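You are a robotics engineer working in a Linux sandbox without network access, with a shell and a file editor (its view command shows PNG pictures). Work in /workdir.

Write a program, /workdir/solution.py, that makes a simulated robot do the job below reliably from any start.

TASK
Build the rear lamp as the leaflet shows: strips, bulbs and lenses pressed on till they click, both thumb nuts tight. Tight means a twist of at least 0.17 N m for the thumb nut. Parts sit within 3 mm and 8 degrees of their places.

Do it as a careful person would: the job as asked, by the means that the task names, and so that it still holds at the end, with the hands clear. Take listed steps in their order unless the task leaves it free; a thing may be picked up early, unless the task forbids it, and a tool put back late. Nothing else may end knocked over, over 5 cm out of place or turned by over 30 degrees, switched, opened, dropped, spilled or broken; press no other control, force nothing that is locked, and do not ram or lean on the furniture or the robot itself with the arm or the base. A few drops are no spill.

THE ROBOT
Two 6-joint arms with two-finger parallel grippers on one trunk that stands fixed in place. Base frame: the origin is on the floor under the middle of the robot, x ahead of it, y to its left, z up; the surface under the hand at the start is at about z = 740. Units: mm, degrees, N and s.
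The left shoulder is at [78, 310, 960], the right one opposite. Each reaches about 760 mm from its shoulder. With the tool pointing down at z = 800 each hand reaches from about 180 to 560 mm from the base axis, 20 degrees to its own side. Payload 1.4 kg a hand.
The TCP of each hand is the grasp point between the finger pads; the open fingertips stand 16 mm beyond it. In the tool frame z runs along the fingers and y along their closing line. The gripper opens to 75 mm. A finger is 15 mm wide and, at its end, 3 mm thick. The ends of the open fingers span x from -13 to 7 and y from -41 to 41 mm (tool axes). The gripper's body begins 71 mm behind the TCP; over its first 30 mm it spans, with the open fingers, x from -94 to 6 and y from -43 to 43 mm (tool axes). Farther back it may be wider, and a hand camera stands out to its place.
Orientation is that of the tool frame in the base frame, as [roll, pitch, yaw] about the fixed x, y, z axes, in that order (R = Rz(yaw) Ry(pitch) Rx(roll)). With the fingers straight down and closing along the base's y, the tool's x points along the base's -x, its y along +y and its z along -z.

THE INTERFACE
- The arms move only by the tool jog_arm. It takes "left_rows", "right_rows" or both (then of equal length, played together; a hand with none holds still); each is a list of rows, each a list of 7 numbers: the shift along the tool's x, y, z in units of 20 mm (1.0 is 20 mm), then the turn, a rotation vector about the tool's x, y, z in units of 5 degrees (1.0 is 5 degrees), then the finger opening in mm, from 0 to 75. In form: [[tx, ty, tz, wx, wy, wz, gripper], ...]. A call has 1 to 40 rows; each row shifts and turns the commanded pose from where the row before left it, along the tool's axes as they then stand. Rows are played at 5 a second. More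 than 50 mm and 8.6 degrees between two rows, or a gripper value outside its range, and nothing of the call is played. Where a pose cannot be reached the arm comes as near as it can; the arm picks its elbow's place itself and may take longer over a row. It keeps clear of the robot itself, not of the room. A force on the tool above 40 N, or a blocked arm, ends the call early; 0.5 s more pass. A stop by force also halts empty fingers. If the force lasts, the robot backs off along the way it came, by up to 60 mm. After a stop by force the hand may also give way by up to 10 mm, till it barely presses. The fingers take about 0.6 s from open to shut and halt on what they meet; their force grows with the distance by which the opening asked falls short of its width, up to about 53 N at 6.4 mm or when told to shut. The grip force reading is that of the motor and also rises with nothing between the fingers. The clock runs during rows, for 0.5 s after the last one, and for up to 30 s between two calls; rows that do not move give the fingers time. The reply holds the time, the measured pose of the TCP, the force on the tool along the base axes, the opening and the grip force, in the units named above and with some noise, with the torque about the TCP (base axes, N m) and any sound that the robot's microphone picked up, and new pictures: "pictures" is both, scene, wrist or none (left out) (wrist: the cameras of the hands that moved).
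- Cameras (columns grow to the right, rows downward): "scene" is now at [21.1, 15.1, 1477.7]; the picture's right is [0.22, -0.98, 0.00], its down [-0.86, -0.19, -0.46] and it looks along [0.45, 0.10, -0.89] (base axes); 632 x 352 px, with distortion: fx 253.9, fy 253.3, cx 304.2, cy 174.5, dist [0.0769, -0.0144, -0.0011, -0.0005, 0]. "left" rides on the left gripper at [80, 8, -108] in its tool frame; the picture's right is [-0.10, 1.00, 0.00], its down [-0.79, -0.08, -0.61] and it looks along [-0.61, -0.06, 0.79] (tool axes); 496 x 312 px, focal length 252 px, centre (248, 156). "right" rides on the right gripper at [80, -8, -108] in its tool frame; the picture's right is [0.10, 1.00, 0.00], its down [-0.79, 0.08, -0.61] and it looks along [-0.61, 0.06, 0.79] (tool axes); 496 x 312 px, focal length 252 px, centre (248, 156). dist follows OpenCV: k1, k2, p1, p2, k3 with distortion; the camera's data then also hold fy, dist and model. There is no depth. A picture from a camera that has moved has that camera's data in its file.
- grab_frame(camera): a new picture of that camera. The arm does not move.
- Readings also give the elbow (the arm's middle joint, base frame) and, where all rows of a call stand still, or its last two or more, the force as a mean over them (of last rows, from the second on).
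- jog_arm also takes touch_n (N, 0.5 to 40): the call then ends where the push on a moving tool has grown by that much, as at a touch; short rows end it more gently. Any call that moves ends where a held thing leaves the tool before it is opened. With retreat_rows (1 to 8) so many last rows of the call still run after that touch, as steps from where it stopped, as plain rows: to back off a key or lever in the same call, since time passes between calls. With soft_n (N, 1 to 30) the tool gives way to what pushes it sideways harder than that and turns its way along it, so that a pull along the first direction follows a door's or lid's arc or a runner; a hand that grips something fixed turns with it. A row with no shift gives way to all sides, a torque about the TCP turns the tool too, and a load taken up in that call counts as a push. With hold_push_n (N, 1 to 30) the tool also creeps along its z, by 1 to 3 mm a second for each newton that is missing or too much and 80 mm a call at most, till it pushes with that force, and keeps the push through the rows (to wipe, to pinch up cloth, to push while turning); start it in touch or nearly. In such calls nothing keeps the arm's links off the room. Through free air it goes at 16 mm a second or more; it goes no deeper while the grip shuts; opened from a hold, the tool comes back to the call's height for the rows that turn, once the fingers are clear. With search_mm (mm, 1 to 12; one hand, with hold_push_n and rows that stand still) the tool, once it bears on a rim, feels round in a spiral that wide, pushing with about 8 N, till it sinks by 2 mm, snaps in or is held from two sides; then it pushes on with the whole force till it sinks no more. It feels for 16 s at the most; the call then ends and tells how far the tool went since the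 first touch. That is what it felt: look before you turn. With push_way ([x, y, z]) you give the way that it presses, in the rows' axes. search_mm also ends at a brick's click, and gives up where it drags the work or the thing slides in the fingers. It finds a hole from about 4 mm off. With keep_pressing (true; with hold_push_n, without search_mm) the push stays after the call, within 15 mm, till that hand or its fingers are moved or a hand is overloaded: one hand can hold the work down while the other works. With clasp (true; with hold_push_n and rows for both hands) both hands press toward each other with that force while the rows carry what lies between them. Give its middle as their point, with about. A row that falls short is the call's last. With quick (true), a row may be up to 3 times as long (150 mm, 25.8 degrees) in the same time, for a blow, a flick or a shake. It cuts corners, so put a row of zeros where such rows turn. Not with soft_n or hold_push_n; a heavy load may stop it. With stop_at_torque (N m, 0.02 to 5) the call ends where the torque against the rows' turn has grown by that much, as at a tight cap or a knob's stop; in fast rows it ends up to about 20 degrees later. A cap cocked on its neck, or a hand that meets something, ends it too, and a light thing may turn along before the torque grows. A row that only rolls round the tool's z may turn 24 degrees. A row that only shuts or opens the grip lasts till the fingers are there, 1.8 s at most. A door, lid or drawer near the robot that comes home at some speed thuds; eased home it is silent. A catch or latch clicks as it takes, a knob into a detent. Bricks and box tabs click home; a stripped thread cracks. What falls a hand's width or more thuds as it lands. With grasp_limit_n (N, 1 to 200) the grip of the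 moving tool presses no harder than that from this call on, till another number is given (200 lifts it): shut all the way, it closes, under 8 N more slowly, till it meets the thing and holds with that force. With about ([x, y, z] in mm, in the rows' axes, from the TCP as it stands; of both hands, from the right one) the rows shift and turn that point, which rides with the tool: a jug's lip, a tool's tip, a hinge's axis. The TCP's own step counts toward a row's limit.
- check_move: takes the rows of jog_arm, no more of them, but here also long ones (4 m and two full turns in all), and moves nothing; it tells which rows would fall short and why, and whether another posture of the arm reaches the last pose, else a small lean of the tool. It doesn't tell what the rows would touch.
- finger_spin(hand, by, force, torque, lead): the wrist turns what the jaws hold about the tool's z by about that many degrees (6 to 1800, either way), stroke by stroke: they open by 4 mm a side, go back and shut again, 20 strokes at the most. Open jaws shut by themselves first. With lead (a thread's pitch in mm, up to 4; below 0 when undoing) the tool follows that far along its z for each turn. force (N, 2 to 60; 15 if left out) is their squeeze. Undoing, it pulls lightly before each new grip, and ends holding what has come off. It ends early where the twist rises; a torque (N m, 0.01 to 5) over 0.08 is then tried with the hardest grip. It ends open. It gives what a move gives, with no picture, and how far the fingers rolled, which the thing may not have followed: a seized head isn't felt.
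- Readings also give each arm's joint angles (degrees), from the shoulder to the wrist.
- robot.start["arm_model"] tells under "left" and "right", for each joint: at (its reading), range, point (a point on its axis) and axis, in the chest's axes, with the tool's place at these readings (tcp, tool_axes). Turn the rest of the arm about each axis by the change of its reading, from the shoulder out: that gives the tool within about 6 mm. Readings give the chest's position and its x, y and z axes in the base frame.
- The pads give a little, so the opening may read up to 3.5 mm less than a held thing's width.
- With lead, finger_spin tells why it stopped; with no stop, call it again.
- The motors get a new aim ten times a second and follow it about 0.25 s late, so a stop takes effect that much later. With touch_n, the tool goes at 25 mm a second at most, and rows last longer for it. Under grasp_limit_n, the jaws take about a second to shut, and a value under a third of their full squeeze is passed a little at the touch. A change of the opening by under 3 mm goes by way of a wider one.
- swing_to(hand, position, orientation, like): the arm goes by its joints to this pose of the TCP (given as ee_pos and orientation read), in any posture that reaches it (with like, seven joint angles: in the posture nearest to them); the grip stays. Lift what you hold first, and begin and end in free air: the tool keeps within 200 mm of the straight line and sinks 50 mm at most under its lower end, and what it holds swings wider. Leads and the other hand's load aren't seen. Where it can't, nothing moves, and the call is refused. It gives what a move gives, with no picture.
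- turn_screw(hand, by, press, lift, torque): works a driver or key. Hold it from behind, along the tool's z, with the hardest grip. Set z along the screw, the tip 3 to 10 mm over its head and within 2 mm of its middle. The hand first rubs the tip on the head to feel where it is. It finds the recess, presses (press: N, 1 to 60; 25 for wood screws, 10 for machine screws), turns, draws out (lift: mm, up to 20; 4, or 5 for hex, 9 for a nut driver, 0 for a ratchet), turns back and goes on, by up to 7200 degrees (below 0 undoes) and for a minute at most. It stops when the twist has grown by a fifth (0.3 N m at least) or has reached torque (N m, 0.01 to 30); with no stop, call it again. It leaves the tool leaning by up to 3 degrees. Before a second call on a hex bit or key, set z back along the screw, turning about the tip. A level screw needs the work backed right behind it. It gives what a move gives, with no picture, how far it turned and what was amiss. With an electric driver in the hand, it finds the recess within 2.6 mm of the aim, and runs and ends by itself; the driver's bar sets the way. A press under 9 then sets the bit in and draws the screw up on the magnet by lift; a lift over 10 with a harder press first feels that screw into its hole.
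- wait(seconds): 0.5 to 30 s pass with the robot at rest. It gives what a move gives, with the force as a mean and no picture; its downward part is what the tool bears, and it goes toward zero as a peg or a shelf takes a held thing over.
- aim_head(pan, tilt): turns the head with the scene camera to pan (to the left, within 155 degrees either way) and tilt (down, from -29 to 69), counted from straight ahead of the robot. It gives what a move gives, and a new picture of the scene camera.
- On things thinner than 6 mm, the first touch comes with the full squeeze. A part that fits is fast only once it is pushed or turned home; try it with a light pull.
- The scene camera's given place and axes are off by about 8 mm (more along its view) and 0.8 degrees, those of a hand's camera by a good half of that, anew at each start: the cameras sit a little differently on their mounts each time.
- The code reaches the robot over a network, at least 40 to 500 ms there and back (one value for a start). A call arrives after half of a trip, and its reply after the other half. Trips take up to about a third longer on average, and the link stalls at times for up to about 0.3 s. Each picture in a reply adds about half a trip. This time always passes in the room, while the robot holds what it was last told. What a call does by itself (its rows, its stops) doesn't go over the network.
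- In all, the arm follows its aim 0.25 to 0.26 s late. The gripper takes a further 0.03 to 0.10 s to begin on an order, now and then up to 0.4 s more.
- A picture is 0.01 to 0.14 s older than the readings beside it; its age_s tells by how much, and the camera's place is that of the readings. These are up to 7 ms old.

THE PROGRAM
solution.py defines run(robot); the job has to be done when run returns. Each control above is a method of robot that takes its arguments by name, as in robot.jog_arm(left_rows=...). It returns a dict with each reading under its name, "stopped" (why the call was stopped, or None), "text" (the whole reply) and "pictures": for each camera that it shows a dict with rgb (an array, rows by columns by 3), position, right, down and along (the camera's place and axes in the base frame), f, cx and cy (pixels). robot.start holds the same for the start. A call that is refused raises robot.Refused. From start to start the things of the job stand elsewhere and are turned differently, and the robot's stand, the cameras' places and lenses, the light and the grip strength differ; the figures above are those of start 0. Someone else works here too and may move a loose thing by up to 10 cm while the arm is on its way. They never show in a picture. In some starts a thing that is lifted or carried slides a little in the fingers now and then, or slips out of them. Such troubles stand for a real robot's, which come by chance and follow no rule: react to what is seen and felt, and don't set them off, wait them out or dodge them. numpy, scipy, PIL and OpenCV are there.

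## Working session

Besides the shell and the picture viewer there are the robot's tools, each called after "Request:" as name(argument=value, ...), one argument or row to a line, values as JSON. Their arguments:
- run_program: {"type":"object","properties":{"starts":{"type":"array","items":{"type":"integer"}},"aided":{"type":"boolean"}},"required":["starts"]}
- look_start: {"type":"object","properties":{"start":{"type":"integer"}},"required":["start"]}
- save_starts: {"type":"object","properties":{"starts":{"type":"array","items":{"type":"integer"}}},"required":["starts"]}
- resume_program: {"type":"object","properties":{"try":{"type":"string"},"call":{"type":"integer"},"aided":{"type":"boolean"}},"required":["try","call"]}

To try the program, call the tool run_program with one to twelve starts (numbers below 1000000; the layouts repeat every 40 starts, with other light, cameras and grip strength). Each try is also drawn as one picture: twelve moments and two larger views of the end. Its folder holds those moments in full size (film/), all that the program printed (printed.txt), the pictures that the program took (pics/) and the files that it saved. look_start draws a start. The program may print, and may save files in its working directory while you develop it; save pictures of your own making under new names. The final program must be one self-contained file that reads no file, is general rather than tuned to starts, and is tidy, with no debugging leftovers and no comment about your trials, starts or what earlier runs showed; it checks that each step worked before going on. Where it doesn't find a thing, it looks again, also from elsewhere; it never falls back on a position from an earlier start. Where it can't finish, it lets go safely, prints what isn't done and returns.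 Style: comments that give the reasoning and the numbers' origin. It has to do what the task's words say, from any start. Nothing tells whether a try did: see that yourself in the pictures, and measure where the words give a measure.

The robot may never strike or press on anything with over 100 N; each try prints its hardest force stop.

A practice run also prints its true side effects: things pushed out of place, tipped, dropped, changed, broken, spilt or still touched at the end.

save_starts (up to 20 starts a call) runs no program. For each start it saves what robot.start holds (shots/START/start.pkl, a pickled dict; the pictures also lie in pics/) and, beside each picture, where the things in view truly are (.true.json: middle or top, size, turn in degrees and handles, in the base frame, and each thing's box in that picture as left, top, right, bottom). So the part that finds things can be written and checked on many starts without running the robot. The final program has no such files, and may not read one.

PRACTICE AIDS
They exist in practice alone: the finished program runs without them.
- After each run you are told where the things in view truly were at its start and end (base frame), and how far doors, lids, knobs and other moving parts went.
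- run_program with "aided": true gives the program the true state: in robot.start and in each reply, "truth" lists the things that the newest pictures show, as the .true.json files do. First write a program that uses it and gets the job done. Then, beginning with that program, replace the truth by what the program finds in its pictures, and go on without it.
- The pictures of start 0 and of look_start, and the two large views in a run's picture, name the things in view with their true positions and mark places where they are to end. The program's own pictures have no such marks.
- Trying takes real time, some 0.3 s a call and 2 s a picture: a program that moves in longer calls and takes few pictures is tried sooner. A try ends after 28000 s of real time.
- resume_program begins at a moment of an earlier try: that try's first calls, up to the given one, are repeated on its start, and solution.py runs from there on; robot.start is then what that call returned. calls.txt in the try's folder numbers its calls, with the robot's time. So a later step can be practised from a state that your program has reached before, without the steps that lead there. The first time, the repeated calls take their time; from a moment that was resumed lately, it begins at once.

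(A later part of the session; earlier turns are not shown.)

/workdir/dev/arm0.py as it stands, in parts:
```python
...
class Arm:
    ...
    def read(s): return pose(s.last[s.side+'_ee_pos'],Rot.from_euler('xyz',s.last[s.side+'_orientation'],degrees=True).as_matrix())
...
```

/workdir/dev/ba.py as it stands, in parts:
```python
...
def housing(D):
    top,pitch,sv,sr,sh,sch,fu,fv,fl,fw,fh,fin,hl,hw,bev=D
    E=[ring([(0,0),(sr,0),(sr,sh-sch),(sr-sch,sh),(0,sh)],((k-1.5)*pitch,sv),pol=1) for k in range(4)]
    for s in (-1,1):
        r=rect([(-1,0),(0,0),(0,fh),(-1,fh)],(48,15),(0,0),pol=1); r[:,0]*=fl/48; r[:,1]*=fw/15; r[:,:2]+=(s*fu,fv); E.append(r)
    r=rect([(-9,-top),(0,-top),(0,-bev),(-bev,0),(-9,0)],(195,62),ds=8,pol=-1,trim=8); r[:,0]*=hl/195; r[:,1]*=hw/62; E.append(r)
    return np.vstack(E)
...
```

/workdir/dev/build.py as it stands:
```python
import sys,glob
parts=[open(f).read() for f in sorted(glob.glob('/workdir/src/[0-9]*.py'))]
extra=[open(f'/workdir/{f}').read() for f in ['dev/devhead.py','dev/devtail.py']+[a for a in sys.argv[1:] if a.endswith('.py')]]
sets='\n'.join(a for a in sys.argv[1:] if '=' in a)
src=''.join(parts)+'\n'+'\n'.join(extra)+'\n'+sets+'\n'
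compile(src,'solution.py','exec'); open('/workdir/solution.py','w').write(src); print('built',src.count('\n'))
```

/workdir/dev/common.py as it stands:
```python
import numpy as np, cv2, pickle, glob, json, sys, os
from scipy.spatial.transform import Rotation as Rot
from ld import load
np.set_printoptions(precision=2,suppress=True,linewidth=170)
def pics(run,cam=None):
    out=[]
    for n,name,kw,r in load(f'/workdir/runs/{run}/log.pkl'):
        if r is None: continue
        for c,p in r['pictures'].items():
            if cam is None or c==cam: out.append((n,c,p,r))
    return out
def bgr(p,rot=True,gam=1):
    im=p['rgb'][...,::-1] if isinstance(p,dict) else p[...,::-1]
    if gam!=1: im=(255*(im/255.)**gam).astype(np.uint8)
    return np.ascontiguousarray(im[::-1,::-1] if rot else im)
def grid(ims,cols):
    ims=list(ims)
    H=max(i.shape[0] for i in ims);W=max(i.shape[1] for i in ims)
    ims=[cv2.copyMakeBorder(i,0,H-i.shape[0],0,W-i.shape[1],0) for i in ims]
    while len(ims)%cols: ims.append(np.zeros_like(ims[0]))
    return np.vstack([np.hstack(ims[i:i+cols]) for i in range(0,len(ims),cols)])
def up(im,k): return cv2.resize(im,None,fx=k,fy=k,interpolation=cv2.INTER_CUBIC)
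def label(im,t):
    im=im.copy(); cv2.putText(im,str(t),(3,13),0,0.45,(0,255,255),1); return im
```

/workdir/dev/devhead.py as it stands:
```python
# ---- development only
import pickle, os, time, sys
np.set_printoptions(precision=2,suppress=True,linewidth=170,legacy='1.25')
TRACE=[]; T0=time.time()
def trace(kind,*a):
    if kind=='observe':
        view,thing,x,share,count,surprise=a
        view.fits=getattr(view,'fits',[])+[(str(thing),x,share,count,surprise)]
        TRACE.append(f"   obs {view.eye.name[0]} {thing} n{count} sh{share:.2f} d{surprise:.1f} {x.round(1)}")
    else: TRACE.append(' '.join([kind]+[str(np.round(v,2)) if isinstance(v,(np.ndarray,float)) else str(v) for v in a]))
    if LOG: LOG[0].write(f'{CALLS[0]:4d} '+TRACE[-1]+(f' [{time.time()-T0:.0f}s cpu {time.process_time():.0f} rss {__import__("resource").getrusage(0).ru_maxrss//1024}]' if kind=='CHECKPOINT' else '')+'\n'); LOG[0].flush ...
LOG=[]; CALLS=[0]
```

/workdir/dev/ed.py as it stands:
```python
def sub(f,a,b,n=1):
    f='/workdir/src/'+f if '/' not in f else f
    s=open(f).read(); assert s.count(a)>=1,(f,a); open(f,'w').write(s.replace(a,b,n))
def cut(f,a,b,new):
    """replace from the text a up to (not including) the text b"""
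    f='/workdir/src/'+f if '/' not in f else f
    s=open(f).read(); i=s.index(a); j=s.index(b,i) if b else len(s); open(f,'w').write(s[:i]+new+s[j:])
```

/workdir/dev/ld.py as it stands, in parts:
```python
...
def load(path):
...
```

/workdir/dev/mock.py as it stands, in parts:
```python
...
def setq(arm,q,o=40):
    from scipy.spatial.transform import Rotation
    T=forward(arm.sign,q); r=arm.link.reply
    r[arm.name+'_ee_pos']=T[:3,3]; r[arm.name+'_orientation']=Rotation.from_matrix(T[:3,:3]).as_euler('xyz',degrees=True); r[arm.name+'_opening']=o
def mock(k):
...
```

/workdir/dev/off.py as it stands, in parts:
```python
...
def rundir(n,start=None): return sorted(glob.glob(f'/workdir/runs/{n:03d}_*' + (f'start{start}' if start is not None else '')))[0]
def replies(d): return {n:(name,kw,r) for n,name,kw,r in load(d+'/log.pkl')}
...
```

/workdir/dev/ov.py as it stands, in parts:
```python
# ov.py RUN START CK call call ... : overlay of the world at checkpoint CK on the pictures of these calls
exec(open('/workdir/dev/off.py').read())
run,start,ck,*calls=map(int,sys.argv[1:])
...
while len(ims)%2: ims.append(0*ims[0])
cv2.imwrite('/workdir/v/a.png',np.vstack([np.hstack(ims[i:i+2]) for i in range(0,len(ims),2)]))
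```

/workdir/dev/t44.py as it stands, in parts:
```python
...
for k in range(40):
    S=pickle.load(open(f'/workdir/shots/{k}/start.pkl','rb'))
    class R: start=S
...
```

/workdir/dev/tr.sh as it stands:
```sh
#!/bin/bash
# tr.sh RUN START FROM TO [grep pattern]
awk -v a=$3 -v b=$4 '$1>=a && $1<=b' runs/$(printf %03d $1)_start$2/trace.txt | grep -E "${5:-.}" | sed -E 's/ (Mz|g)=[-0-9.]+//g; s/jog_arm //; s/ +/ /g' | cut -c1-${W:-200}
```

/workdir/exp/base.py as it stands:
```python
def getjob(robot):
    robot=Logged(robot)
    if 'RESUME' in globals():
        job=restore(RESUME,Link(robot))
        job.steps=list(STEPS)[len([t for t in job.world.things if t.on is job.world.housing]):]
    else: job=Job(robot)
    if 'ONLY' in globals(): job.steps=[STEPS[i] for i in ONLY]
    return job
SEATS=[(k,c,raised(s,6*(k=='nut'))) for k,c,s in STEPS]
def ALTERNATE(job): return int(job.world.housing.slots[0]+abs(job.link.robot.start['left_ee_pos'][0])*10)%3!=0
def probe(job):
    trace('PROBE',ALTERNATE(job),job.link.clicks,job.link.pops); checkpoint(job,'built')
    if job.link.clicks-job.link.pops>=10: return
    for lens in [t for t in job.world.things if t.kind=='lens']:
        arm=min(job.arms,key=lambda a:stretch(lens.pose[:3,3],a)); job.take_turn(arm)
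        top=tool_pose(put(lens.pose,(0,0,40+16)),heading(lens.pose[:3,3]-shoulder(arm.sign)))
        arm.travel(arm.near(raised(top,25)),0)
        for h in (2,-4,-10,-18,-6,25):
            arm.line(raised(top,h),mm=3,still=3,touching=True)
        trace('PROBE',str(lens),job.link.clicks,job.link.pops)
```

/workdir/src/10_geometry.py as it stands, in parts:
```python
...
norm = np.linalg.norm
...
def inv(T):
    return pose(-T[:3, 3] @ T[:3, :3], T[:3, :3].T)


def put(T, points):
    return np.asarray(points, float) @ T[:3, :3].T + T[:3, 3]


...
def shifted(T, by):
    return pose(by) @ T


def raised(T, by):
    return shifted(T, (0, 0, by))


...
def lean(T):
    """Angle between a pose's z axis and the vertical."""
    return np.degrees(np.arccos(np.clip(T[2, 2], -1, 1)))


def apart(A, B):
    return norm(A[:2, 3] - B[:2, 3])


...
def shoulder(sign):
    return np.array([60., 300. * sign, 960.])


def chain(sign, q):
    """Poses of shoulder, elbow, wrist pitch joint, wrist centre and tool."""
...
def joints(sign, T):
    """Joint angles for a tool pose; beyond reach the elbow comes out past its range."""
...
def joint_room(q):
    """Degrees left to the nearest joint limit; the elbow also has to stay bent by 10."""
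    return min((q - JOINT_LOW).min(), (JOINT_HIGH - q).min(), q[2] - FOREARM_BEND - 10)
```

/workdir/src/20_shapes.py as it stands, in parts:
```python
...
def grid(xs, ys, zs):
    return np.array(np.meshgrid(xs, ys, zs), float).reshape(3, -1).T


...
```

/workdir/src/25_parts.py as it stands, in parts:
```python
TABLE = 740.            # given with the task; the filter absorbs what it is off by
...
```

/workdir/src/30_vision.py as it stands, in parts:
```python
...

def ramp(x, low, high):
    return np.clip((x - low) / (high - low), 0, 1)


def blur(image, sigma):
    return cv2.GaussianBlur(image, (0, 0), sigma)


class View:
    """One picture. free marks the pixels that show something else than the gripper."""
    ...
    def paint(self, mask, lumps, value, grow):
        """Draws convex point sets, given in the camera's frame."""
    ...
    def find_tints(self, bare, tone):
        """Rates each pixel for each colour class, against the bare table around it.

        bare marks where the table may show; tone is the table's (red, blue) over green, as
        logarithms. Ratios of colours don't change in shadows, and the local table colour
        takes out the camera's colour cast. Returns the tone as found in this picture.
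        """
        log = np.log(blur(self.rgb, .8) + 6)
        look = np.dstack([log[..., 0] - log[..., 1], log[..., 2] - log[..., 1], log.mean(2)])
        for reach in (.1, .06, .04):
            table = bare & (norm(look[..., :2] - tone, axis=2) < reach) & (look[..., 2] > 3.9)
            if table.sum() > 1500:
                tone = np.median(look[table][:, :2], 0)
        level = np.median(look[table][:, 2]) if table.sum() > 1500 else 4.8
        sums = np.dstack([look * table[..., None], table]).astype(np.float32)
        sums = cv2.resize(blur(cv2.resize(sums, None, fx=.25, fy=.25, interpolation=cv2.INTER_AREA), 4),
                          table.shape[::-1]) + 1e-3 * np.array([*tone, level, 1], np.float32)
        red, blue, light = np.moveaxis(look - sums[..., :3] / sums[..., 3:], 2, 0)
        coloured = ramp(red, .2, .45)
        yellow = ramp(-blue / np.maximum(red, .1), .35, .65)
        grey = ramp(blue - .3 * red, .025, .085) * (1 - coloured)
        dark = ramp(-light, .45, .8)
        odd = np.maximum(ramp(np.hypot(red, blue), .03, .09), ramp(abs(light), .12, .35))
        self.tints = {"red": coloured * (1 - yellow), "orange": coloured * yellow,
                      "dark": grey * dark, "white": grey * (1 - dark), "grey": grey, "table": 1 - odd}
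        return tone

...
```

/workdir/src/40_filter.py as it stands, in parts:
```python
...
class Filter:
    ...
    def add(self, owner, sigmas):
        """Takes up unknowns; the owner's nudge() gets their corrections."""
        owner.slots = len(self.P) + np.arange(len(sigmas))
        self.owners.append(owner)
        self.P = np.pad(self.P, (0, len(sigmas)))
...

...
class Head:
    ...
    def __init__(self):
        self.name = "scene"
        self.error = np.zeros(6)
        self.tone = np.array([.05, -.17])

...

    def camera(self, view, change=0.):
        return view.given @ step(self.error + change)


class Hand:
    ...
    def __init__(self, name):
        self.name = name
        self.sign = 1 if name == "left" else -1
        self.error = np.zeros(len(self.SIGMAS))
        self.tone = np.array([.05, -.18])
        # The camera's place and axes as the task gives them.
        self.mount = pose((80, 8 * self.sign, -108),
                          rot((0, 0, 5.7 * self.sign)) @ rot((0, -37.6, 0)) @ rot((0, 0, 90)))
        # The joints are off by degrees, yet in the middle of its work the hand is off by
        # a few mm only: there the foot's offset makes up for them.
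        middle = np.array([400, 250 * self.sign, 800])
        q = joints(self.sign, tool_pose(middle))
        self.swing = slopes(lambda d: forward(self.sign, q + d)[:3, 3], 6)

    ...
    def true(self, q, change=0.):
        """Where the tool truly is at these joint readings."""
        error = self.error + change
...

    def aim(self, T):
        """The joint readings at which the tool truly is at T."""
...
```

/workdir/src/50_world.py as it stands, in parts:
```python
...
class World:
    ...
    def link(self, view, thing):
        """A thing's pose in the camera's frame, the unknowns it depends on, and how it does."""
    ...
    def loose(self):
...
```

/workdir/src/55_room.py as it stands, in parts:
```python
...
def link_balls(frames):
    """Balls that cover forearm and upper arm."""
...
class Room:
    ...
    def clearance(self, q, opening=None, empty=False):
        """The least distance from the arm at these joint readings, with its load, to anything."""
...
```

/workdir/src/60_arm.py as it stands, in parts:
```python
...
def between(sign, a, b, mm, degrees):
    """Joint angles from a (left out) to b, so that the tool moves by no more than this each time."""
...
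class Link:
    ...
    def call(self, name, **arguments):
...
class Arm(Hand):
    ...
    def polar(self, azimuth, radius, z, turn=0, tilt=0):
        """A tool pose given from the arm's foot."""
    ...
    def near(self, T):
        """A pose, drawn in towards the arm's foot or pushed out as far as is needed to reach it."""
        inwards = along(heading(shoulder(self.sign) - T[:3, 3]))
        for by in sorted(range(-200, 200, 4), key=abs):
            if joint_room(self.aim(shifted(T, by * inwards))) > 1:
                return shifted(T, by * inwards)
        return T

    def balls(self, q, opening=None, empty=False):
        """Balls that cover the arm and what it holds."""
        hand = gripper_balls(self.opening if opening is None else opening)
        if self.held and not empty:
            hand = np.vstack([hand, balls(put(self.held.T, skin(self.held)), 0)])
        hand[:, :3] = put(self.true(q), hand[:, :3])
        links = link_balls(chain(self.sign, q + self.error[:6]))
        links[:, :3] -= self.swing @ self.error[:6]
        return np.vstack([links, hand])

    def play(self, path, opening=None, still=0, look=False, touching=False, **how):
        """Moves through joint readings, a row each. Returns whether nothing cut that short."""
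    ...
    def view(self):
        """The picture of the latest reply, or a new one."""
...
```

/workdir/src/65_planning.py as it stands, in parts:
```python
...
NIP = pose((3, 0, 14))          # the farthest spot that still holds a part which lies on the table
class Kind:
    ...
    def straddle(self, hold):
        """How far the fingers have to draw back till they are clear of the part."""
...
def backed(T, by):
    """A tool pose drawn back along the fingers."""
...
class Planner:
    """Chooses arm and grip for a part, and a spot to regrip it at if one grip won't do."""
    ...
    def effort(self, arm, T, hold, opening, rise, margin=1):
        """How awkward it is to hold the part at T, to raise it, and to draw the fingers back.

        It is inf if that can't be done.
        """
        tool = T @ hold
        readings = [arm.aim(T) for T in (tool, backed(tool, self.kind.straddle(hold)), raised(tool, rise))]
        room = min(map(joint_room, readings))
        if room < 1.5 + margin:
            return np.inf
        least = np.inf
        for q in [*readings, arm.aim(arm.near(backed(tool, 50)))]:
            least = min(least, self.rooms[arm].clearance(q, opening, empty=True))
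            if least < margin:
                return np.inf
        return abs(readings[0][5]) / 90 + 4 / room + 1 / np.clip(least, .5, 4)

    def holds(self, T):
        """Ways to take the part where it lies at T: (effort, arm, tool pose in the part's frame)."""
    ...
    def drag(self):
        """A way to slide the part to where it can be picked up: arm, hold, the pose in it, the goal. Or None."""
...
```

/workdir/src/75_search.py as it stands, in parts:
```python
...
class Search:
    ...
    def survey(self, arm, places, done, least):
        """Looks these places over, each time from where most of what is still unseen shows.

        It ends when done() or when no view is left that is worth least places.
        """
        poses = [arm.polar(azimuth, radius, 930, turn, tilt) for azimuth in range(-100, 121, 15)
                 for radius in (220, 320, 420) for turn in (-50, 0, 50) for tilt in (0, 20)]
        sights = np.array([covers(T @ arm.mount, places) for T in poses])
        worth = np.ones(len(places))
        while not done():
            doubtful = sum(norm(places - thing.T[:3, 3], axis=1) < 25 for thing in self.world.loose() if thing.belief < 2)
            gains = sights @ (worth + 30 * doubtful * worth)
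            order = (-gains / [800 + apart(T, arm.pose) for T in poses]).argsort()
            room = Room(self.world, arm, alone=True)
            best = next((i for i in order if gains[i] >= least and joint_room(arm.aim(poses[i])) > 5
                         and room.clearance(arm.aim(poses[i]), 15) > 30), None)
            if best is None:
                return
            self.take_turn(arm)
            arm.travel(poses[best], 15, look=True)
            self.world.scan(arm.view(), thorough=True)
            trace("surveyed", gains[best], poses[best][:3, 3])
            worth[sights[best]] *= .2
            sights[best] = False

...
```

```bash
cd /workdir; cat > /tmp/e.py <<'E'
exec(open('/workdir/dev/ed.py').read())
sub('40_filter.py','''    def camera(self, view, change=0.):
        return self.true(view.joints''','''    def slack(self, T):
        """Degrees left to the nearest joint limit at T; both the true joints and their readings must get there."""
        return min(joint_room(self.aim(T)), joint_room(joints(self.sign, T)))

    def camera(self, view, change=0.):
        return self.true(view.joints''')
sub('60_arm.py','if joint_room(self.aim(shifted(T, by * inwards))) > 1:','if self.slack(shifted(T, by * inwards)) > 1:')
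sub('60_arm.py','''        hand[:, :3] = put(self.true(q), hand[:, :3])
        links = link_balls(chain(self.sign, q + self.error[:6]))
        links[:, :3] -= self.swing @ self.error[:6]
        return np.vstack([links, hand])''','''        T = self.true(q)
        hand[:, :3] = put(T, hand[:, :3])
        return np.vstack([link_balls(chain(self.sign, joints(self.sign, T))), hand])''')
sub('65_planning.py','''        readings = [arm.aim(T) for T in (tool, backed(tool, self.kind.straddle(hold)), raised(tool, rise))]
        room = min(map(joint_room, readings))
        if room < 1.5 + margin:
            return np.inf
        least = np.inf
        for q in [*readings, arm.aim(arm.near(backed(tool, 50)))]:
            least = min(least, self.rooms[arm].clearance(q, opening, empty=True))
            if least < margin:
                return np.inf
        return abs(readings[0][5]) / 90 + 4 / room + 1 / np.clip(least, .5, 4)''','''        poses = [tool, backed(tool, self.kind.straddle(hold)), raised(tool, rise)]
        slack = least = np.inf
        for T in poses:
            slack = min(slack, arm.slack(T))
            if slack < 1.5 + margin:
                return np.inf
        for T in [*poses, arm.near(backed(tool, 50))]:
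            least = min(least, self.rooms[arm].clearance(arm.aim(T), opening, empty=True))
            if least < margin:
                return np.inf
        return abs(arm.aim(tool)[5]) / 90 + 4 / slack + 1 / np.clip(least, .5, 4)''')
sub('75_search.py','joint_room(arm.aim(poses[i])) > 5','arm.slack(poses[i]) > 5')
E
python /tmp/e.py; python dev/build.py exp/base.py
cat > dev/t48.py <<'E'
from mock import *
pitch=float(sys.argv[1])
for k in map(int,sys.argv[2:]):
    job=mock(k); w=job.world; out=[]; t0=time.time()
    for a in job.arms: a.error[3]=pitch; setq(a,a.aim(a.home)); a.sent=a.q
    for kind,colour,seat in SEATS:
        c=[t for t in w.loose() if (t.kind,t.colour)==(kind,colour)]
        if not c: part=w.add(kind,colour,seat)
        else:
            goal=w.housing.T@seat; part=min(c,key=lambda t:apart(t.T,goal))
            r=int(min(norm((part.T[:3,3]-shoulder(a.sign))[:2]) for a in job.arms))
            p=Planner(w,job.arms,part)
            if r>560 and not p.holds(part.pose):
                d=p.drag()
                out.append(f'{{{kind} {r} t{180-lean(d[1]):.0f} nip{(d[1]@NIP)[:3,3].round()}}}' if d else f'<<{kind} {r}>>')
        part.on,part.T=w.housing,seat
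    if out: print(k,' '.join(out),f'{time.time()-t0:.0f}s',flush=True)
E
cd dev; export OMP_NUM_THREADS=1; (python t48.py 0 $(seq 0 39) > /tmp/p0.txt 2>&1 &  python t48.py -5 $(seq 0 39) > /tmp/p5.txt 2>&1; wait); cat /tmp/p0.txt; echo; cat /tmp/p5.txt
```

```text
built 2165
2 {lens 720 t60 nip[ 0. -3. 26.]} 1s
19 {cup 721 t56 nip[-4. -4. 10.]} 1s
21 {strip 580 t30 nip[ 0. -0. 11.]} 1s
23 {strip 590 t47 nip[ 1. -0. 12.]} 1s
25 {strip 652 t47 nip[ 1.  0. 12.]} {cup 705 t56 nip[-2.  1. 10.]} 1s
29 {bulb 669 t58 nip[-0. -1. 20.]} 1s
33 {nut 710 t56 nip[-1.  0. 10.]} 1s
36 {lens 743 t64 nip[ 1. -6. 32.]} 1s

2 {lens 720 t64 nip[ 0. -3. 32.]} 1s
6 {cup 670 t54 nip[-0.  2.  7.]} {lens 678 t60 nip[-1.  2. 26.]} 2s
19 <<cup 721>> 1s
21 {strip 580 t40 nip[-0.  0. 12.]} 1s
22 {cup 679 t54 nip[-2.  1.  7.]} <<nut 644>> 1s
23 {strip 590 t52 nip[ 1. -0. 12.]} 1s
25 {strip 652 t52 nip[ 1.  0. 12.]} {cup 705 t56 nip[ 4. -3. 10.]} 1s
29 {bulb 669 t58 nip[-0. -1. 20.]} 1s
31 {cup 681 t54 nip[ 2. -1.  7.]} 1s
33 <<nut 710>> 0s
36 <<lens 743>> 1s
```

```bash
cd /workdir; cat > exp/e12.py <<'E'
def run(robot):
    job=getjob(robot)
    for arm in job.arms: arm.play(between(arm.sign, arm.q, arm.aim(arm.home), 45, 8))
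    for arm in job.arms:
        az=20 if arm.sign>0 else 0
        arm.play(between(arm.sign,arm.sent,arm.aim(arm.polar(az,440,1030,0,0)),45,8),15,still=2)
        rows=[[-.25,0,0,0,0,0,15.]]*30
        r=robot.check_move(**{arm.name+'_rows':rows}); trace('CHECK',r['text'][:400].replace('\n',' | '))
        for i in range(22):
            r=job.link.call('jog_arm',**{arm.name+'_rows':[[-.25,0,0,0,0,0,15.]]+[[0,0,0,0,0,0,15.]]*3},pictures='wrist')
            p=np.array(r[arm.name+'_ee_pos']); q=r[arm.name+'_joint angles']
            trace('GO',arm.name[0],round(norm((p-shoulder(arm.sign))[:2]),1),p[2],r[arm.name+'_orientation'][1],q[1],q[3],q[4],arm.q[1:4].round(1),r[arm.name+'_force'],r['stopped'],'REACH' if 'reach' in r['text'] else '')
            if r['stopped']: break
        arm.sent=arm.q
        arm.play(between(arm.sign, arm.q, arm.aim(arm.home), 45, 8))
E
python dev/build.py exp/base.py exp/e12.py
```

```text
built 2181
```

Request:
run_program(
  starts=[124,127],
  aided=true,
)

```text
start 124: the program ran to its end; ended at 60 s after 52 calls; force stops 0; side effects: none; picture: runs/032_start124/film.png
truly, at the start (base frame, mm): lamp housing middle [385.0, 250.0, 764.0], turned -90.0 degrees; reflector cup middle [363.0, 533.0, 747.0], turned -33.0 degrees; reflector cup middle [437.0, 618.0, 747.0], turned -112.0 degrees; reflector cup middle [549.0, -207.0, 747.0], turned -105.0 degrees; reflector cup middle [456.0, -269.0, 747.0], turned -40.0 degrees; bezel middle [230.0, 224.0, 744.0], turned -87.0 degrees; orange bulb middle [533.0, -106.0, 757.0], turned 20.0 degrees; orange lens middle [505.0, 344.0, 760.0], turned -111.0 degrees; red bulb middle [510.0, 218.0, 757.0], turned -79.0 degrees; white bulb middle [294.0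, 220.0, 757.0], turned -14.0 degrees; clear lens middle [532.0, 665.0, 760.0], turned -73.0 degrees; red bulb middle [508.0, 167.0, 757.0], turned 91.0 degrees; red lens middle [234.0, 481.0, 760.0], turned 66.0 degrees; thumb nut middle [535.0, -14.0, 747.0], turned -112.0 degrees; reflex strip middle [455.0, 519.0, 747.0], turned -127.0 degrees; thumb nut middle [465.0, 1.0, 747.0], turned -92.0 degrees
truly, at the end (base frame, mm): lamp housing middle [385.0, 250.0, 764.0], turned -90.0 degrees; reflector cup middle [363.0, 533.0, 747.0], turned -33.0 degrees; reflector cup middle [437.0, 618.0, 747.0], turned -112.0 degrees; reflector cup middle [549.0, -207.0, 747.0], turned -105.0 degrees; reflector cup middle [456.0, -269.0, 747.0], turned -40.0 degrees; bezel middle [230.0, 224.0, 744.0], turned -87.0 degrees; orange bulb middle [533.0, -106.0, 757.0], turned 20.0 degrees; orange lens middle [505.0, 344.0, 760.0], turned -111.0 degrees; red bulb middle [510.0, 218.0, 757.0], turned -79.0 degrees; red lens middle [185.0, 590.0, 760.0], turned 75.0 degrees; white bulb middle [294.0, 220.0, 757.0], turned -14.0 degrees; clear lens middle [532.0, 665.0, 760.0], turned -73.0 degrees; red bulb middle [508.0, 167.0, 757.0], turned 91.0 degrees; red lens middle [234.0, 481.0, 760.0], turned 66.0 degrees; thumb nut middle [535.0, -14.0, 747.0], turned -112.0 degrees; reflex strip middle [455.0, 519.0, 747.0], turned -127.0 degrees

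start 127: the program ran to its end; ended at 76 s after 52 calls; force stops 0; side effects: none; picture: runs/032_start127/film.png
truly, at the start (base frame, mm): lamp housing middle [480.0, 225.0, 764.0], turned -95.0 degrees; reflector cup middle [463.0, 492.0, 747.0], turned -97.0 degrees; reflector cup middle [610.0, 338.0, 747.0], turned 97.0 degrees; reflector cup middle [579.0, -159.0, 747.0], turned 62.0 degrees; reflector cup middle [340.0, -237.0, 747.0], turned 7.0 degrees; bezel middle [297.0, 245.0, 744.0], turned -87.0 degrees; orange bulb middle [584.0, 170.0, 757.0], turned -2.0 degrees; orange lens middle [597.0, 646.0, 760.0], turned 102.0 degrees; red bulb middle [640.0, 109.0, 757.0], turned -109.0 degrees; red lens middle [592.0, 516.0, 760.0], turned 24.0 degrees; white bulb middle [636.0, -42.0, 757.0], turned 87.0 degrees; clear lens middle [364.0, 522.0, 760.0], turned -153.0 degrees; red bulb middle [497.0, -63.0, 763.0], turned -124.0 degrees; red lens middle [445.0, 622.0, 760.0], turned -121.0 degrees; thumb nut middle [570.0, -89.0, 747.0], turned 96.0 degrees; reflex strip middle [273.0, 515.0, 747.0], turned -90.0 degrees
truly, at the end (base frame, mm): lamp housing middle [480.0, 225.0, 764.0], turned -95.0 degrees; reflector cup middle [463.0, 492.0, 747.0], turned -97.0 degrees; reflector cup middle [610.0, 338.0, 747.0], turned 97.0 degrees; reflector cup middle [579.0, -159.0, 747.0], turned 62.0 degrees; reflector cup middle [340.0, -237.0, 747.0], turned 7.0 degrees; bezel middle [297.0, 245.0, 744.0], turned -87.0 degrees; orange bulb middle [584.0, 170.0, 757.0], turned -2.0 degrees; orange lens middle [597.0, 646.0, 760.0], turned 102.0 degrees; red bulb middle [640.0, 109.0, 757.0], turned -109.0 degrees; red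 lens middle [592.0, 516.0, 760.0], turned 24.0 degrees; white bulb middle [636.0, -42.0, 757.0], turned 87.0 degrees; clear lens middle [364.0, 522.0, 760.0], turned -153.0 degrees; red bulb middle [497.0, -63.0, 763.0], turned -124.0 degrees; red lens middle [445.0, 622.0, 760.0], turned -121.0 degrees; thumb nut middle [570.0, -89.0, 747.0], turned 96.0 degrees; reflex strip middle [273.0, 515.0, 747.0], turned -90.0 degrees
```

```bash
cd /workdir; grep -hE "CHECK|GO" runs/032_start124/trace.txt | sed -n '1p;7,24p;30,46p' | cut -c1-330|tr -s ' '; echo; grep -hE "CHECK|GO" runs/032_start127/trace.txt | sed -n '1,20p' | cut -c1-330 | tr -s ' '
```

```text
 3 CHECK left hand would fall short: row 3, 6, 8, 10, 12, 14, 16, 18, 20, 22, 24, 26, 28, 30 (row 3: joint 4 at its end (1 is at the shoulder); short by 6.0 mm and 0.0 degrees; no clear posture reaches the last pose from here; it does with the tool turned by [29.0, 8.0, 0.0] degrees about the base axes)
 9 GO l 333.0 1015.5 1.0 23.9 67.2 87.9 [23.8 67.3 87.8] [-0.9, -1.4, -1.0] None REACH
 10 GO l 337.1 1014.5 1.2 24.6 66.4 87.8 [24.6 66.4 87.8] [-1.1, -2.5, -1.6] None 
 11 GO l 337.1 1014.5 1.2 24.6 66.4 87.8 [24.6 66.4 87.8] [-1.6, -2.6, -1.0] None REACH
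 12 GO l 342.2 1013.5 1.6 25.5 65.2 87.6 [25.5 65.3 87.6] [-1.6, -2.1, -0.7] None 
 13 GO l 346.6 1012.9 1.7 26.5 64.0 87.8 [26.5 63.9 87.9] [-1.0, -2.7, -1.6] None 
 14 GO l 346.6 1012.9 1.7 26.5 64.0 87.8 [26.5 63.9 87.9] [-1.8, -2.0, -1.5] None REACH
 15 GO l 351.5 1011.8 1.9 27.7 62.4 88.0 [27.6 62.5 88. ] [-1.0, -1.6, -1.6] None 
 16 GO l 351.5 1011.8 1.9 27.7 62.4 88.0 [27.6 62.5 88. ] [-1.9, -1.1, -1.3] None REACH
 17 GO l 354.9 1010.6 2.3 28.1 61.9 87.7 [28. 62.1 87.6] [-0.6, -1.7, -1.1] None 
 18 GO l 355.4 1010.4 2.3 28.1 62.0 87.6 [28.2 62. 87.6] [1.0, 0.6, 0.8] None REACH
 19 GO l 360.9 1009.2 2.5 29.4 60.3 87.8 [29.4 60.3 87.8] [-2.2, -2.1, -1.0] None 
 20 GO l 360.9 1009.2 2.5 29.4 60.3 87.8 [29.4 60.3 87.8] [-0.8, -1.8, -2.1] None REACH
 21 GO l 365.0 1008.7 2.5 30.6 58.7 88.2 [30.6 58.6 88.3] [-0.7, 0.1, -0.5] None 
 22 GO l 365.0 1008.7 2.5 30.6 58.7 88.2 [30.6 58.6 88.3] [-0.3, -0.2, -0.6] None REACH
 23 GO l 368.3 1007.2 3.2 30.7 58.7 87.4 [30.6 58.8 87.4] [-2.2, -0.9, -0.3] None 
 24 GO l 368.3 1007.2 3.2 30.7 58.7 87.4 [30.6 58.8 87.4] [-0.9, -1.6, -0.7] None REACH
 25 GO l 373.1 1006.3 3.3 31.8 57.3 87.7 [31.8 57.1 87.7] [-1.8, -1.1, -1.2] None 
 27 CHECK right hand would fall short: row 3, 6, 8, 10, 12, 14, 16, 18, 20, 22, 24, 26, 28, 30 (row 3: joint 4 at its end (1 is at the shoulder); short by 6.0 mm and 0.0 degrees; no clear posture reaches the last pose from here; it does with the tool turned by [21.0, -21.0, 2.0] degrees about the base axes)
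 33 GO r 346.8 1037.9 6.5 23.1 62.5 87.9 [23.1 62.4 88. ] [-3.1, -0.6, -0.1] None REACH
 34 GO r 350.7 1037.2 6.7 24.0 61.3 88.0 [23.9 61.4 88. ] [-0.6, 0.0, 0.2] None 
 35 GO r 351.6 1037.3 6.7 24.2 61.0 88.1 [24.2 61. 88.1] [-1.7, 0.2, -1.2] None REACH
 36 GO r 355.5 1036.2 7.0 24.8 60.4 87.8 [24.8 60.3 87.8] [-2.0, -0.2, -0.5] None 
 37 GO r 355.5 1036.2 7.0 24.8 60.4 87.8 [24.8 60.3 87.8] [-0.8, 0.2, 0.5] None REACH
 38 GO r 360.1 1036.3 7.2 26.0 58.6 88.3 [25.9 58.7 88.2] [-2.7, 0.6, -1.7] None 
 39 GO r 360.1 1036.3 7.2 26.0 58.6 88.3 [25.9 58.7 88.2] [-2.6, 0.0, -0.8] None REACH
 40 GO r 364.1 1035.2 7.7 26.3 58.4 87.6 [26.4 58.3 87.7] [-2.1, -0.2, -0.9] None 
 41 GO r 364.1 1035.2 7.7 26.3 58.4 87.6 [26.4 58.3 87.7] [-1.1, -0.4, 0.0] None REACH
 42 GO r 369.3 1034.3 7.9 27.5 56.8 87.8 [27.6 56.7 87.9] [-2.5, -0.1, -0.5] None 
 43 GO r 369.3 1034.3 7.9 27.5 56.7 87.8 [27.6 56.7 87.9] [-2.4, 0.0, -1.1] None REACH
 44 GO r 372.5 1033.3 8.2 28.0 56.2 87.5 [28. 56.2 87.6] [1.5, 0.4, 1.1] None 
 45 GO r 372.5 1033.3 8.2 28.0 56.2 87.5 [28. 56.2 87.6] [1.4, 1.2, 1.3] None REACH
 46 GO r 377.2 1032.7 8.3 29.3 54.5 88.0 [29.3 54.4 88. ] [-2.2, 0.1, -1.2] None 
 47 GO r 377.2 1032.7 8.3 29.3 54.5 88.0 [29.3 54.4 88. ] [-2.7, 0.0, -1.9] None REACH
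 48 GO r 381.4 1032.6 9.0 29.7 53.7 87.6 [29.7 53.8 87.5] [0.2, -0.1, 0.3] None 
 49 GO r 381.4 1032.6 8.9 29.7 53.7 87.6 [29.8 53.6 87.7] [0.1, -0.3, 0.3] None REACH

 3 CHECK left hand would fall short: row 2, 5, 8, 10, 12, 14, 16, 18, 20, 22, 24, 26, 28, 30 (row 2: joint 4 at its end (1 is at the shoulder); short by 6.0 mm and 0.0 degrees; no clear posture reaches the last pose from here; it does with the tool turned by [29.0, 8.0, 0.0] degrees about the base axes)
 4 GO l 343.1 1015.3 5.9 21.2 70.5 82.4 [21.2 70.5 82.4] [-2.1, -3.6, -2.9] None 
 5 GO l 348.9 1014.1 6.2 22.3 69.2 82.3 [22.3 69.2 82.3] [-1.1, -3.4, -3.8] None 
 6 GO l 349.0 1014.1 6.2 22.3 69.2 82.3 [22.3 69.2 82.3] [-2.1, -3.0, -3.7] None REACH
 7 GO l 352.8 1013.3 6.4 23.0 68.4 82.2 [23.1 68.3 82.2] [-0.6, -1.9, -3.7] None 
 8 GO l 357.9 1012.0 6.6 24.0 67.2 82.1 [24.1 67.1 82.2] [-0.4, -0.5, -1.5] None 
 9 GO l 357.8 1012.0 6.6 24.0 67.2 82.1 [24.1 67.2 82.2] [-0.1, -1.0, -1.3] None REACH
 10 GO l 363.8 1010.4 6.9 25.2 65.8 82.0 [25.2 65.8 82. ] [-2.4, -3.1, -4.0] None 
 11 GO l 366.3 1010.3 7.1 25.7 65.2 82.0 [25.7 65.2 82. ] [-1.3, -2.6, -3.1] None 
 12 GO l 366.4 1010.3 7.1 25.7 65.2 82.0 [25.7 65.2 82. ] [-1.3, -3.0, -2.2] None REACH
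 13 GO l 371.8 1008.4 7.3 26.7 64.1 81.9 [26.8 63.9 81.9] [0.8, 1.6, -1.1] None 
 14 GO l 372.6 1009.1 7.5 26.8 63.8 81.9 [26.9 63.7 81.9] [-1.2, -1.9, -3.6] None REACH
 15 GO l 377.9 1007.9 7.9 27.8 62.6 81.8 [27.8 62.6 81.7] [1.1, 1.0, -2.4] None 
 16 GO l 382.2 1006.9 8.2 28.7 61.5 81.7 [28.6 61.6 81.6] [0.8, 0.5, -0.8] None 
 17 GO l 382.2 1006.9 8.1 28.7 61.5 81.7 [28.7 61.4 81.8] [-0.4, 1.1, -2.0] None REACH
 18 GO l 385.7 1005.4 8.3 29.4 60.7 81.6 [29.4 60.8 81.6] [-0.8, -1.2, -3.8] None 
 19 GO l 387.5 1005.6 8.5 29.6 60.3 81.5 [29.6 60.3 81.6] [-1.4, -2.9, -3.7] None REACH
 20 GO l 392.3 1005.0 8.9 30.5 59.1 81.5 [30.5 59.1 81.5] [-1.8, -1.2, -3.6] None 
 21 GO l 392.3 1005.0 9.0 30.5 59.1 81.5 [30.4 59.3 81.3] [-1.6, -1.1, -3.0] None REACH
 22 GO l 397.9 1003.8 9.4 31.5 57.8 81.3 [31.5 57.9 81.3] [-1.6, -3.5, -4.8] None 
```

```bash
cd /workdir; dev/tr.sh 29 123 0 12 | cut -c1-150; cat > /tmp/a.py <<'E'
exec(open('/workdir/dev/off.py').read())
R=replies(rundir(29,123))
ims=[R[n][2]['pictures']['scene']['rgb'][...,::-1] for n in (0,3,4,5)]
cv2.imwrite('/workdir/v/a.png',np.vstack([np.hstack(ims[:2]),np.hstack(ims[2:])]))
print([t for t in R[0][2]['truth'] if 'hous' in t['name']])
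E
python /tmp/a.py
```

```text
 1 l 11 t=2.8 p=[79.0, 518.6, 978.4] F=[0.2, -1.1, -2.1] o=75.0
 2 r 4 t=4.3 p=[292.1, -299.5, 999.1] F=[0.8, 0.5, 1.6] o=75.0
 3 aim_head l 0 {'pan': 10.2, 'tilt': 62} t=5.6 p=[78.9, 518.7, 978.5] F=[0.0, -0.3, -0.5] o=75.0
 4 aim_head l 0 {'pan': 45.2, 'tilt': 62} t=7.6 p=[78.9, 518.7, 978.5] F=[0.5, -0.2, -0.2] o=75.0
 5 aim_head l 0 {'pan': -24.8, 'tilt': 62} t=10.0 p=[78.9, 518.8, 978.6] F=[0.5, 0.9, -1.5] o=75.0
 6 aim_head l 0 {'pan': 80.2, 'tilt': 62} t=12.8 p=[79.3, 518.4, 978.4] F=[-0.6, 1.6, 0.8] o=75.0
 7 aim_head l 0 {'pan': -59.8, 'tilt': 62} t=16.1 p=[79.3, 518.4, 978.4] F=[-0.3, 1.3, -0.3] o=75.0
 8 l 1 t=17.4 p=[79.0, 518.7, 979.2] F=[0.1, -1.1, -2.1] o=75.0
 9 r 1 t=18.3 p=[289.9, -300.5, 998.8] F=[2.0, 1.2, -0.2] o=75.0
[{'name': 'lamp housing', 'centre': [529.0, 199.0, 764.0], 'size': [390.0, 124.0, 49.0], 'yaw': 91.0, 'tilt': 0, 'foot_top_z': [740.0, 789.0]}]
```

View /workdir/v/a.png

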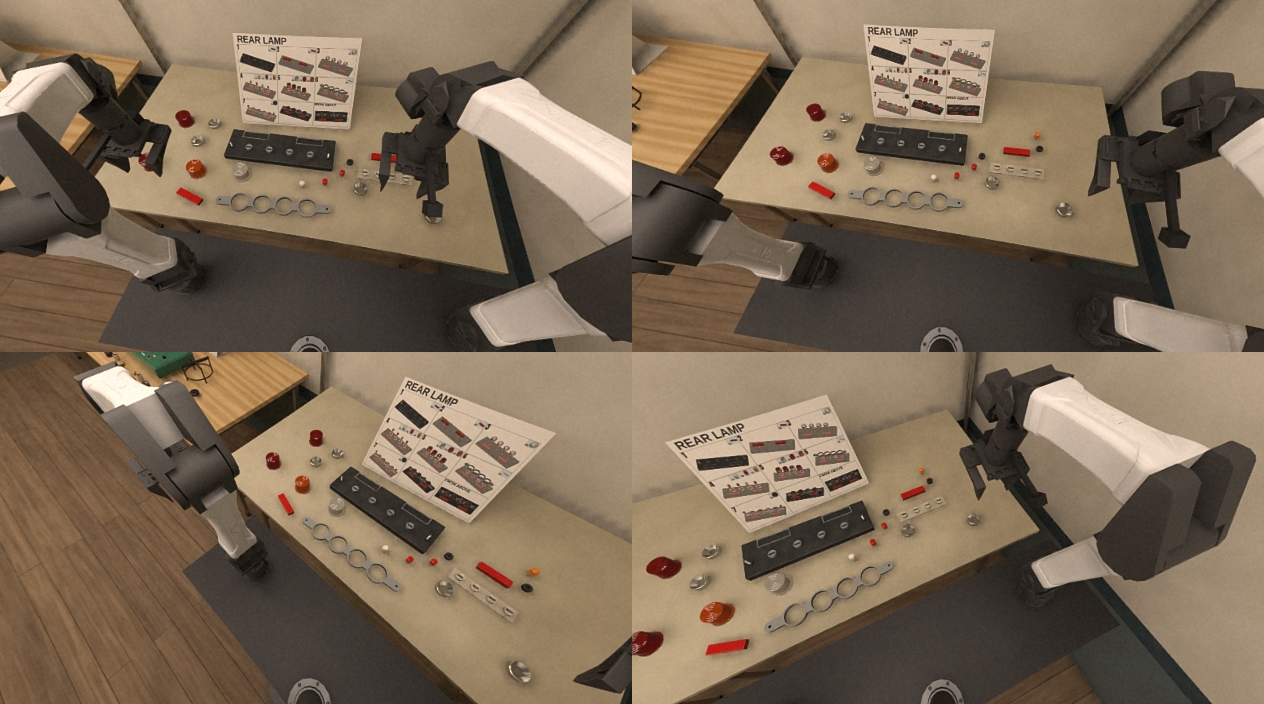

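```bash
cd /workdir; cat > /tmp/a.py <<'E'
exec(open('/workdir/dev/off.py').read())
def look(rgb):
    log = np.log(blur(rgb.astype(np.float32), .8) + 6)
    return np.dstack([log[..., 0] - log[..., 1], log[..., 2] - log[..., 1], log.mean(2)])
R=replies(rundir(29,123))
L=look(R[3][2]['pictures']['scene']['rgb'])
print(np.median(L[200:230,380:470].reshape(-1,3),0), np.median(L[140:150,250:320].reshape(-1,3),0))
for k in list(range(40))+[123]:
    s=pickle.load(open(f'shots/{k}/start.pkl','rb')) if k<40 else R[0][2]
    out=[]
    for name in ('scene','left','right'):
        v=View(s['pictures'][name]); bare=np.zeros_like(v.free)
        v.paint(bare,[put(inv(v.given),grid((x,x+110),(y,y+100),[TABLE])) for x in (220,330,440) for y in range(-100,600,100)],1,0)
        L=look(v.rgb)[bare>0]; L=L[L[:,2]>3.9]
        if len(L)<500: out.append('   -   '); continue
        h,a,b=np.histogram2d(L[:,0],L[:,1],[np.arange(-.3,.5,.01),np.arange(-.6,.3,.01)]); h=blur(h,1.5); i,j=np.unravel_index(h.argmax(),h.shape)
        out.append(f'{a[i]:.2f},{b[j]:.2f}')
    print(k,*out,end=' | ' if k%3<2 else '\n')
E
python /tmp/a.py
```

```text
[ 0.15 -0.26  4.87] [ 0.09 -0.11  3.99]
0 0.07,-0.21 0.04,-0.17 0.08,-0.20 | 1 0.10,-0.22 0.02,-0.17 0.03,-0.18 | 2 0.06,-0.17 0.06,-0.18 0.06,-0.18
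3 0.09,-0.18 0.05,-0.17 0.04,-0.16 | 4 0.06,-0.20 0.08,-0.21 0.05,-0.20 | 5 0.06,-0.20 -0.04,-0.16 0.07,-0.21
6 0.05,-0.19 0.02,-0.17 0.09,-0.21 | 7 0.03,-0.15 0.06,-0.19 0.07,-0.20 | 8 0.07,-0.18 0.05,-0.16 0.12,-0.20
9 0.02,-0.18 0.06,-0.22 0.02,-0.18 | 10 0.09,-0.20 0.06,-0.21 0.16,-0.25 | 11 0.05,-0.18 0.17,-0.26 0.04,-0.17
12 0.05,-0.19 0.10,-0.21 0.10,-0.22 | 13 0.03,-0.17 0.07,-0.20 0.05,-0.19 | 14 0.05,-0.20 0.08,-0.20 0.11,-0.23
15 0.03,-0.16 0.05,-0.16 0.05,-0.17 | 16 0.08,-0.19 0.04,-0.19 0.07,-0.20 | 17 0.04,-0.17 0.07,-0.21 0.05,-0.20
18 0.11,-0.23 0.09,-0.23 0.10,-0.24 | 19 0.08,-0.18 0.06,-0.19 0.05,-0.20 | 20 0.09,-0.20 0.07,-0.19 0.08,-0.21
21 0.04,-0.18 0.09,-0.22 0.06,-0.20 | 22 0.07,-0.20 0.06,-0.18 0.05,-0.18 | 23 0.06,-0.20 0.04,-0.19 0.05,-0.18
24 0.05,-0.17 0.07,-0.20 -0.01,-0.14 | 25 0.07,-0.23 0.10,-0.21 0.12,-0.23 | 26 0.11,-0.23 0.06,-0.21 0.06,-0.19
27 0.04,-0.19 0.05,-0.19 0.04,-0.18 | 28 0.09,-0.22 0.08,-0.22 0.06,-0.19 | 29 0.06,-0.18 0.06,-0.19 0.07,-0.20
30 0.01,-0.15 0.06,-0.19 0.05,-0.18 | 31 0.03,-0.17 0.03,-0.18 0.04,-0.18 | 32 0.03,-0.18 0.03,-0.19 0.11,-0.23
33 0.06,-0.21 0.07,-0.20 0.16,-0.25 | 34 0.11,-0.22 0.03,-0.16 0.06,-0.17 | 35 0.06,-0.21 0.08,-0.21 0.07,-0.21
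36 0.07,-0.20 0.04,-0.18 0.06,-0.19 | 37 -0.01,-0.14 0.05,-0.20 0.08,-0.18 | 38 0.03,-0.15 0.03,-0.15 0.04,-0.16
39 0.10,-0.29 0.05,-0.17 0.03,-0.17 | 123 0.14,-0.25 0.12,-0.23 0.04,-0.19 | 
```

```bash
cd /workdir; cat > /tmp/e.py <<'E'
exec(open('/workdir/dev/ed.py').read())
cut('30_vision.py','        for reach in (.1, .06, .04):','        level = np.median','''        for reach in (.16, .1, .06, .04):
            table = bare & (norm(look[..., :2] - tone, axis=2) < reach) & (look[..., 2] > 3.9 + 3 * (reach - .04))
            if table.sum() > 1500:
                tone = np.median(look[table][:, :2], 0)
''')
sub('40_filter.py','self.tone = np.array([.05, -.17])','self.tone = TONE')
sub('40_filter.py','self.tone = np.array([.05, -.18])','self.tone = TONE')
sub('30_vision.py','''def ramp(''','''TONE = np.array([.07, -.19])    # the table's colour in an average camera, see find_tints


def ramp(''')
E
python /tmp/e.py; for s in 139 159 124 147; do echo == $s; grep -E "TROUBLE|plan|CHECKPOINT" runs/029_start$s/trace.txt | cut -c1-90 | tr -s ' ' | awk '{printf "%s; ", $0} END {print ""}' | sed 's/CHECKPOINT/CK/g; s/\[[0-9]*s cpu [0-9]* rss [0-9]*\]//g' | cut -c1-1500; done
```

```text
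== 139
 74 CK begun ;  74 plan strip left direct 0.0 [314.9 528.7 740.62];  82 CK strip over ;  89 CK strip on ;  89 plan strip right direct 0.0 [ 393.59 -169.43 740.03];  98 CK strip over ;  105 CK strip on ;  105 plan cup left direct 20.0 [614.05 266.09 739.36];  114 CK cup over ;  123 CK cup on ;  123 plan cup right direct 40.0 [ 559.57 -157.25 739.38];  127 TROUBLE the cup doesn't show clearly;  129 plan cup right direct 40.0 [ 559.54 -157.29 739.43];  132 TROUBLE the cup doesn't show clearly;  134 plan cup right direct 40.0 [ 559.53 -157.29 739.43];  137 TROUBLE the cup doesn't show clearly;  139 plan cup right direct 40.0 [ 559.53 -157.3 739.44];  142 TROUBLE the cup doesn't show clearly;  144 plan cup right direct 40.0 [ 559.5 -157.33 739.46];  147 TROUBLE the cup doesn't show clearly;  149 plan cup right direct 40.0 [ 559.48 -157.32 739.46];  152 TROUBLE the cup doesn't show clearly;  154 plan cup right direct 40.0 [ 559.49 -157.33 739.47];  157 TROUBLE the cup doesn't show clearly; 
== 159
 48 CK begun ;  48 plan strip left direct 0.0 [268.02 600.47 740.21];  57 CK strip over ;  64 CK strip on ;  64 plan strip left direct 0.0 [352.67 -1.48 739.97];  72 CK strip over ;  79 CK strip on ;  79 plan cup left direct 0.0 [510.76 488.5 739.9 ];  87 CK cup over ;  97 CK cup on ;  97 plan cup left direct 10.0 [ 289.15 -140.73 740.22];  105 CK cup over ;  114 CK cup on ;  114 plan cup right direct 40.0 [ 534.88 -204.03 739.72];  118 TROUBLE the cup doesn't show clearly;  120 plan cup right direct 40.0 [ 534.93 -203.9 739.73];  123 TROUBLE the cup doesn't show clearly;  125 plan cup right direct 40.0 [ 535. -203.85 739.75];  128 TROUBLE the cup doesn't show clearly;  130 plan cup right direct 40.0 [ 535.1 -203.81 739.76];  133 TROUBLE the cup doesn't show clearly;  135 plan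 cup right direct 40.0 [ 535.13 -203.76 739.77];  138 TROUBLE the cup doesn't show clearly;  140 plan cup right direct 40.0 [ 535.17 -203.74 739.78];  143 TROUBLE the cup doesn't show clearly;  145 plan cup right direct 40.0 [ 535.24 -203.68 739.79];  148 TROUBLE the cup doesn't show clearly; 
== 124
 33 CK begun ;  33 plan strip left direct 0.0 [452.14 521.44 739.87];  42 CK strip over ;  49 CK strip on ;  49 plan strip left direct 0.0 [ 275.94 -129.9 739.92];  57 CK strip over ;  72 CK strip over ;  79 CK strip on ;  79 plan cup left direct 0.0 [359.39 534.79 740.59];  87 CK cup over ;  97 CK cup on ;  97 plan cup left direct 10.0 [432.43 620.3 740.12];  105 CK cup over ;  115 CK cup on ;  115 plan cup right direct 40.0 [ 552.5 -204.87 739.91];  125 CK cup over ;  132 CK cup over ;  139 CK cup over ;  146 CK cup over ;  154 TROUBLE the cup doesn't go in;  163 plan cup left direct 40.0 [201.7 -19.87 739.96];  167 TROUBLE the cup doesn't show clearly;  169 plan cup left direct 40.0 [202.07 -21.07 740.05];  172 TROUBLE the cup doesn't show clearly;  174 plan cup left direct 40.0 [201.99 -21.12 740.06];  177 TROUBLE the cup doesn't show clearly;  179 plan cup left direct 40.0 [201.96 -21.16 740.08];  182 TROUBLE the cup doesn't show clearly;  184 plan cup left direct 40.0 [201.96 -21.15 740.1 ];  187 TROUBLE the cup doesn't show clearly;  189 plan cup left direct 40.0 [201.93 -21.15 740.1 ];  192 TROUBLE the cup doesn't show clearly; 
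== 147
 39 CK begun ;  39 plan strip left direct 0.0 [223.59 585.96 740.3 ];  48 CK strip over ;  56 CK strip on ;  56 plan strip right direct 0.0 [ 362.5 -346.89 739.97];  65 CK strip over ;  72 CK strip on ;  72 plan cup left direct 0.0 [434.91 437.4 739.82];  81 CK cup over ;  90 CK cup on ;  90 plan cup left direct 0.0 [515.56 407.8 739.64];  98 CK cup over ;  107 CK cup on ;  107 plan cup right direct 20.0 [ 483.58 -111.69 739.41];  116 CK cup over ;  126 CK cup on ;  126 plan cup right direct 10.0 [ 294.99 -176.28 740.09];  128 TROUBLE the cup doesn't show clearly;  130 plan cup right direct 10.0 [ 294.45 -175.8 740.09];  138 CK cup over ;  146 CK cup on ;  146 plan orange bulb left direct 30.0 [ 282.06 -247.44 740.28];  148 TROUBLE the left arm was stopped on its way;  150 plan orange bulb left direct 30.0 [ 282.06 -247.44 740.28];  151 TROUBLE the left arm was stopped on its way;  151 plan orange bulb left direct 30.0 [ 282.06 -247.44 740.28];  152 TROUBLE the left arm was stopped on its way;  152 plan orange bulb left direct 30.0 [ 282.06 -247.44 740.28];  153 TROUBLE the left arm was stopped on its way;  153 plan orange bulb left direct 30.0 [ 282.06 -247.44 740.28];  154 TROUBLE the left arm was stopped on its way;  154 plan orange bulb left direct 30.0 [ 282.06 -247.44 740.28];  155 TROUBLE the left arm was stopped on its way;  155 plan orange bulb left direct 30.0 [ 282.06 -247.44 740.28];  156 TROUBLE the left arm was stopped on its way; 
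```

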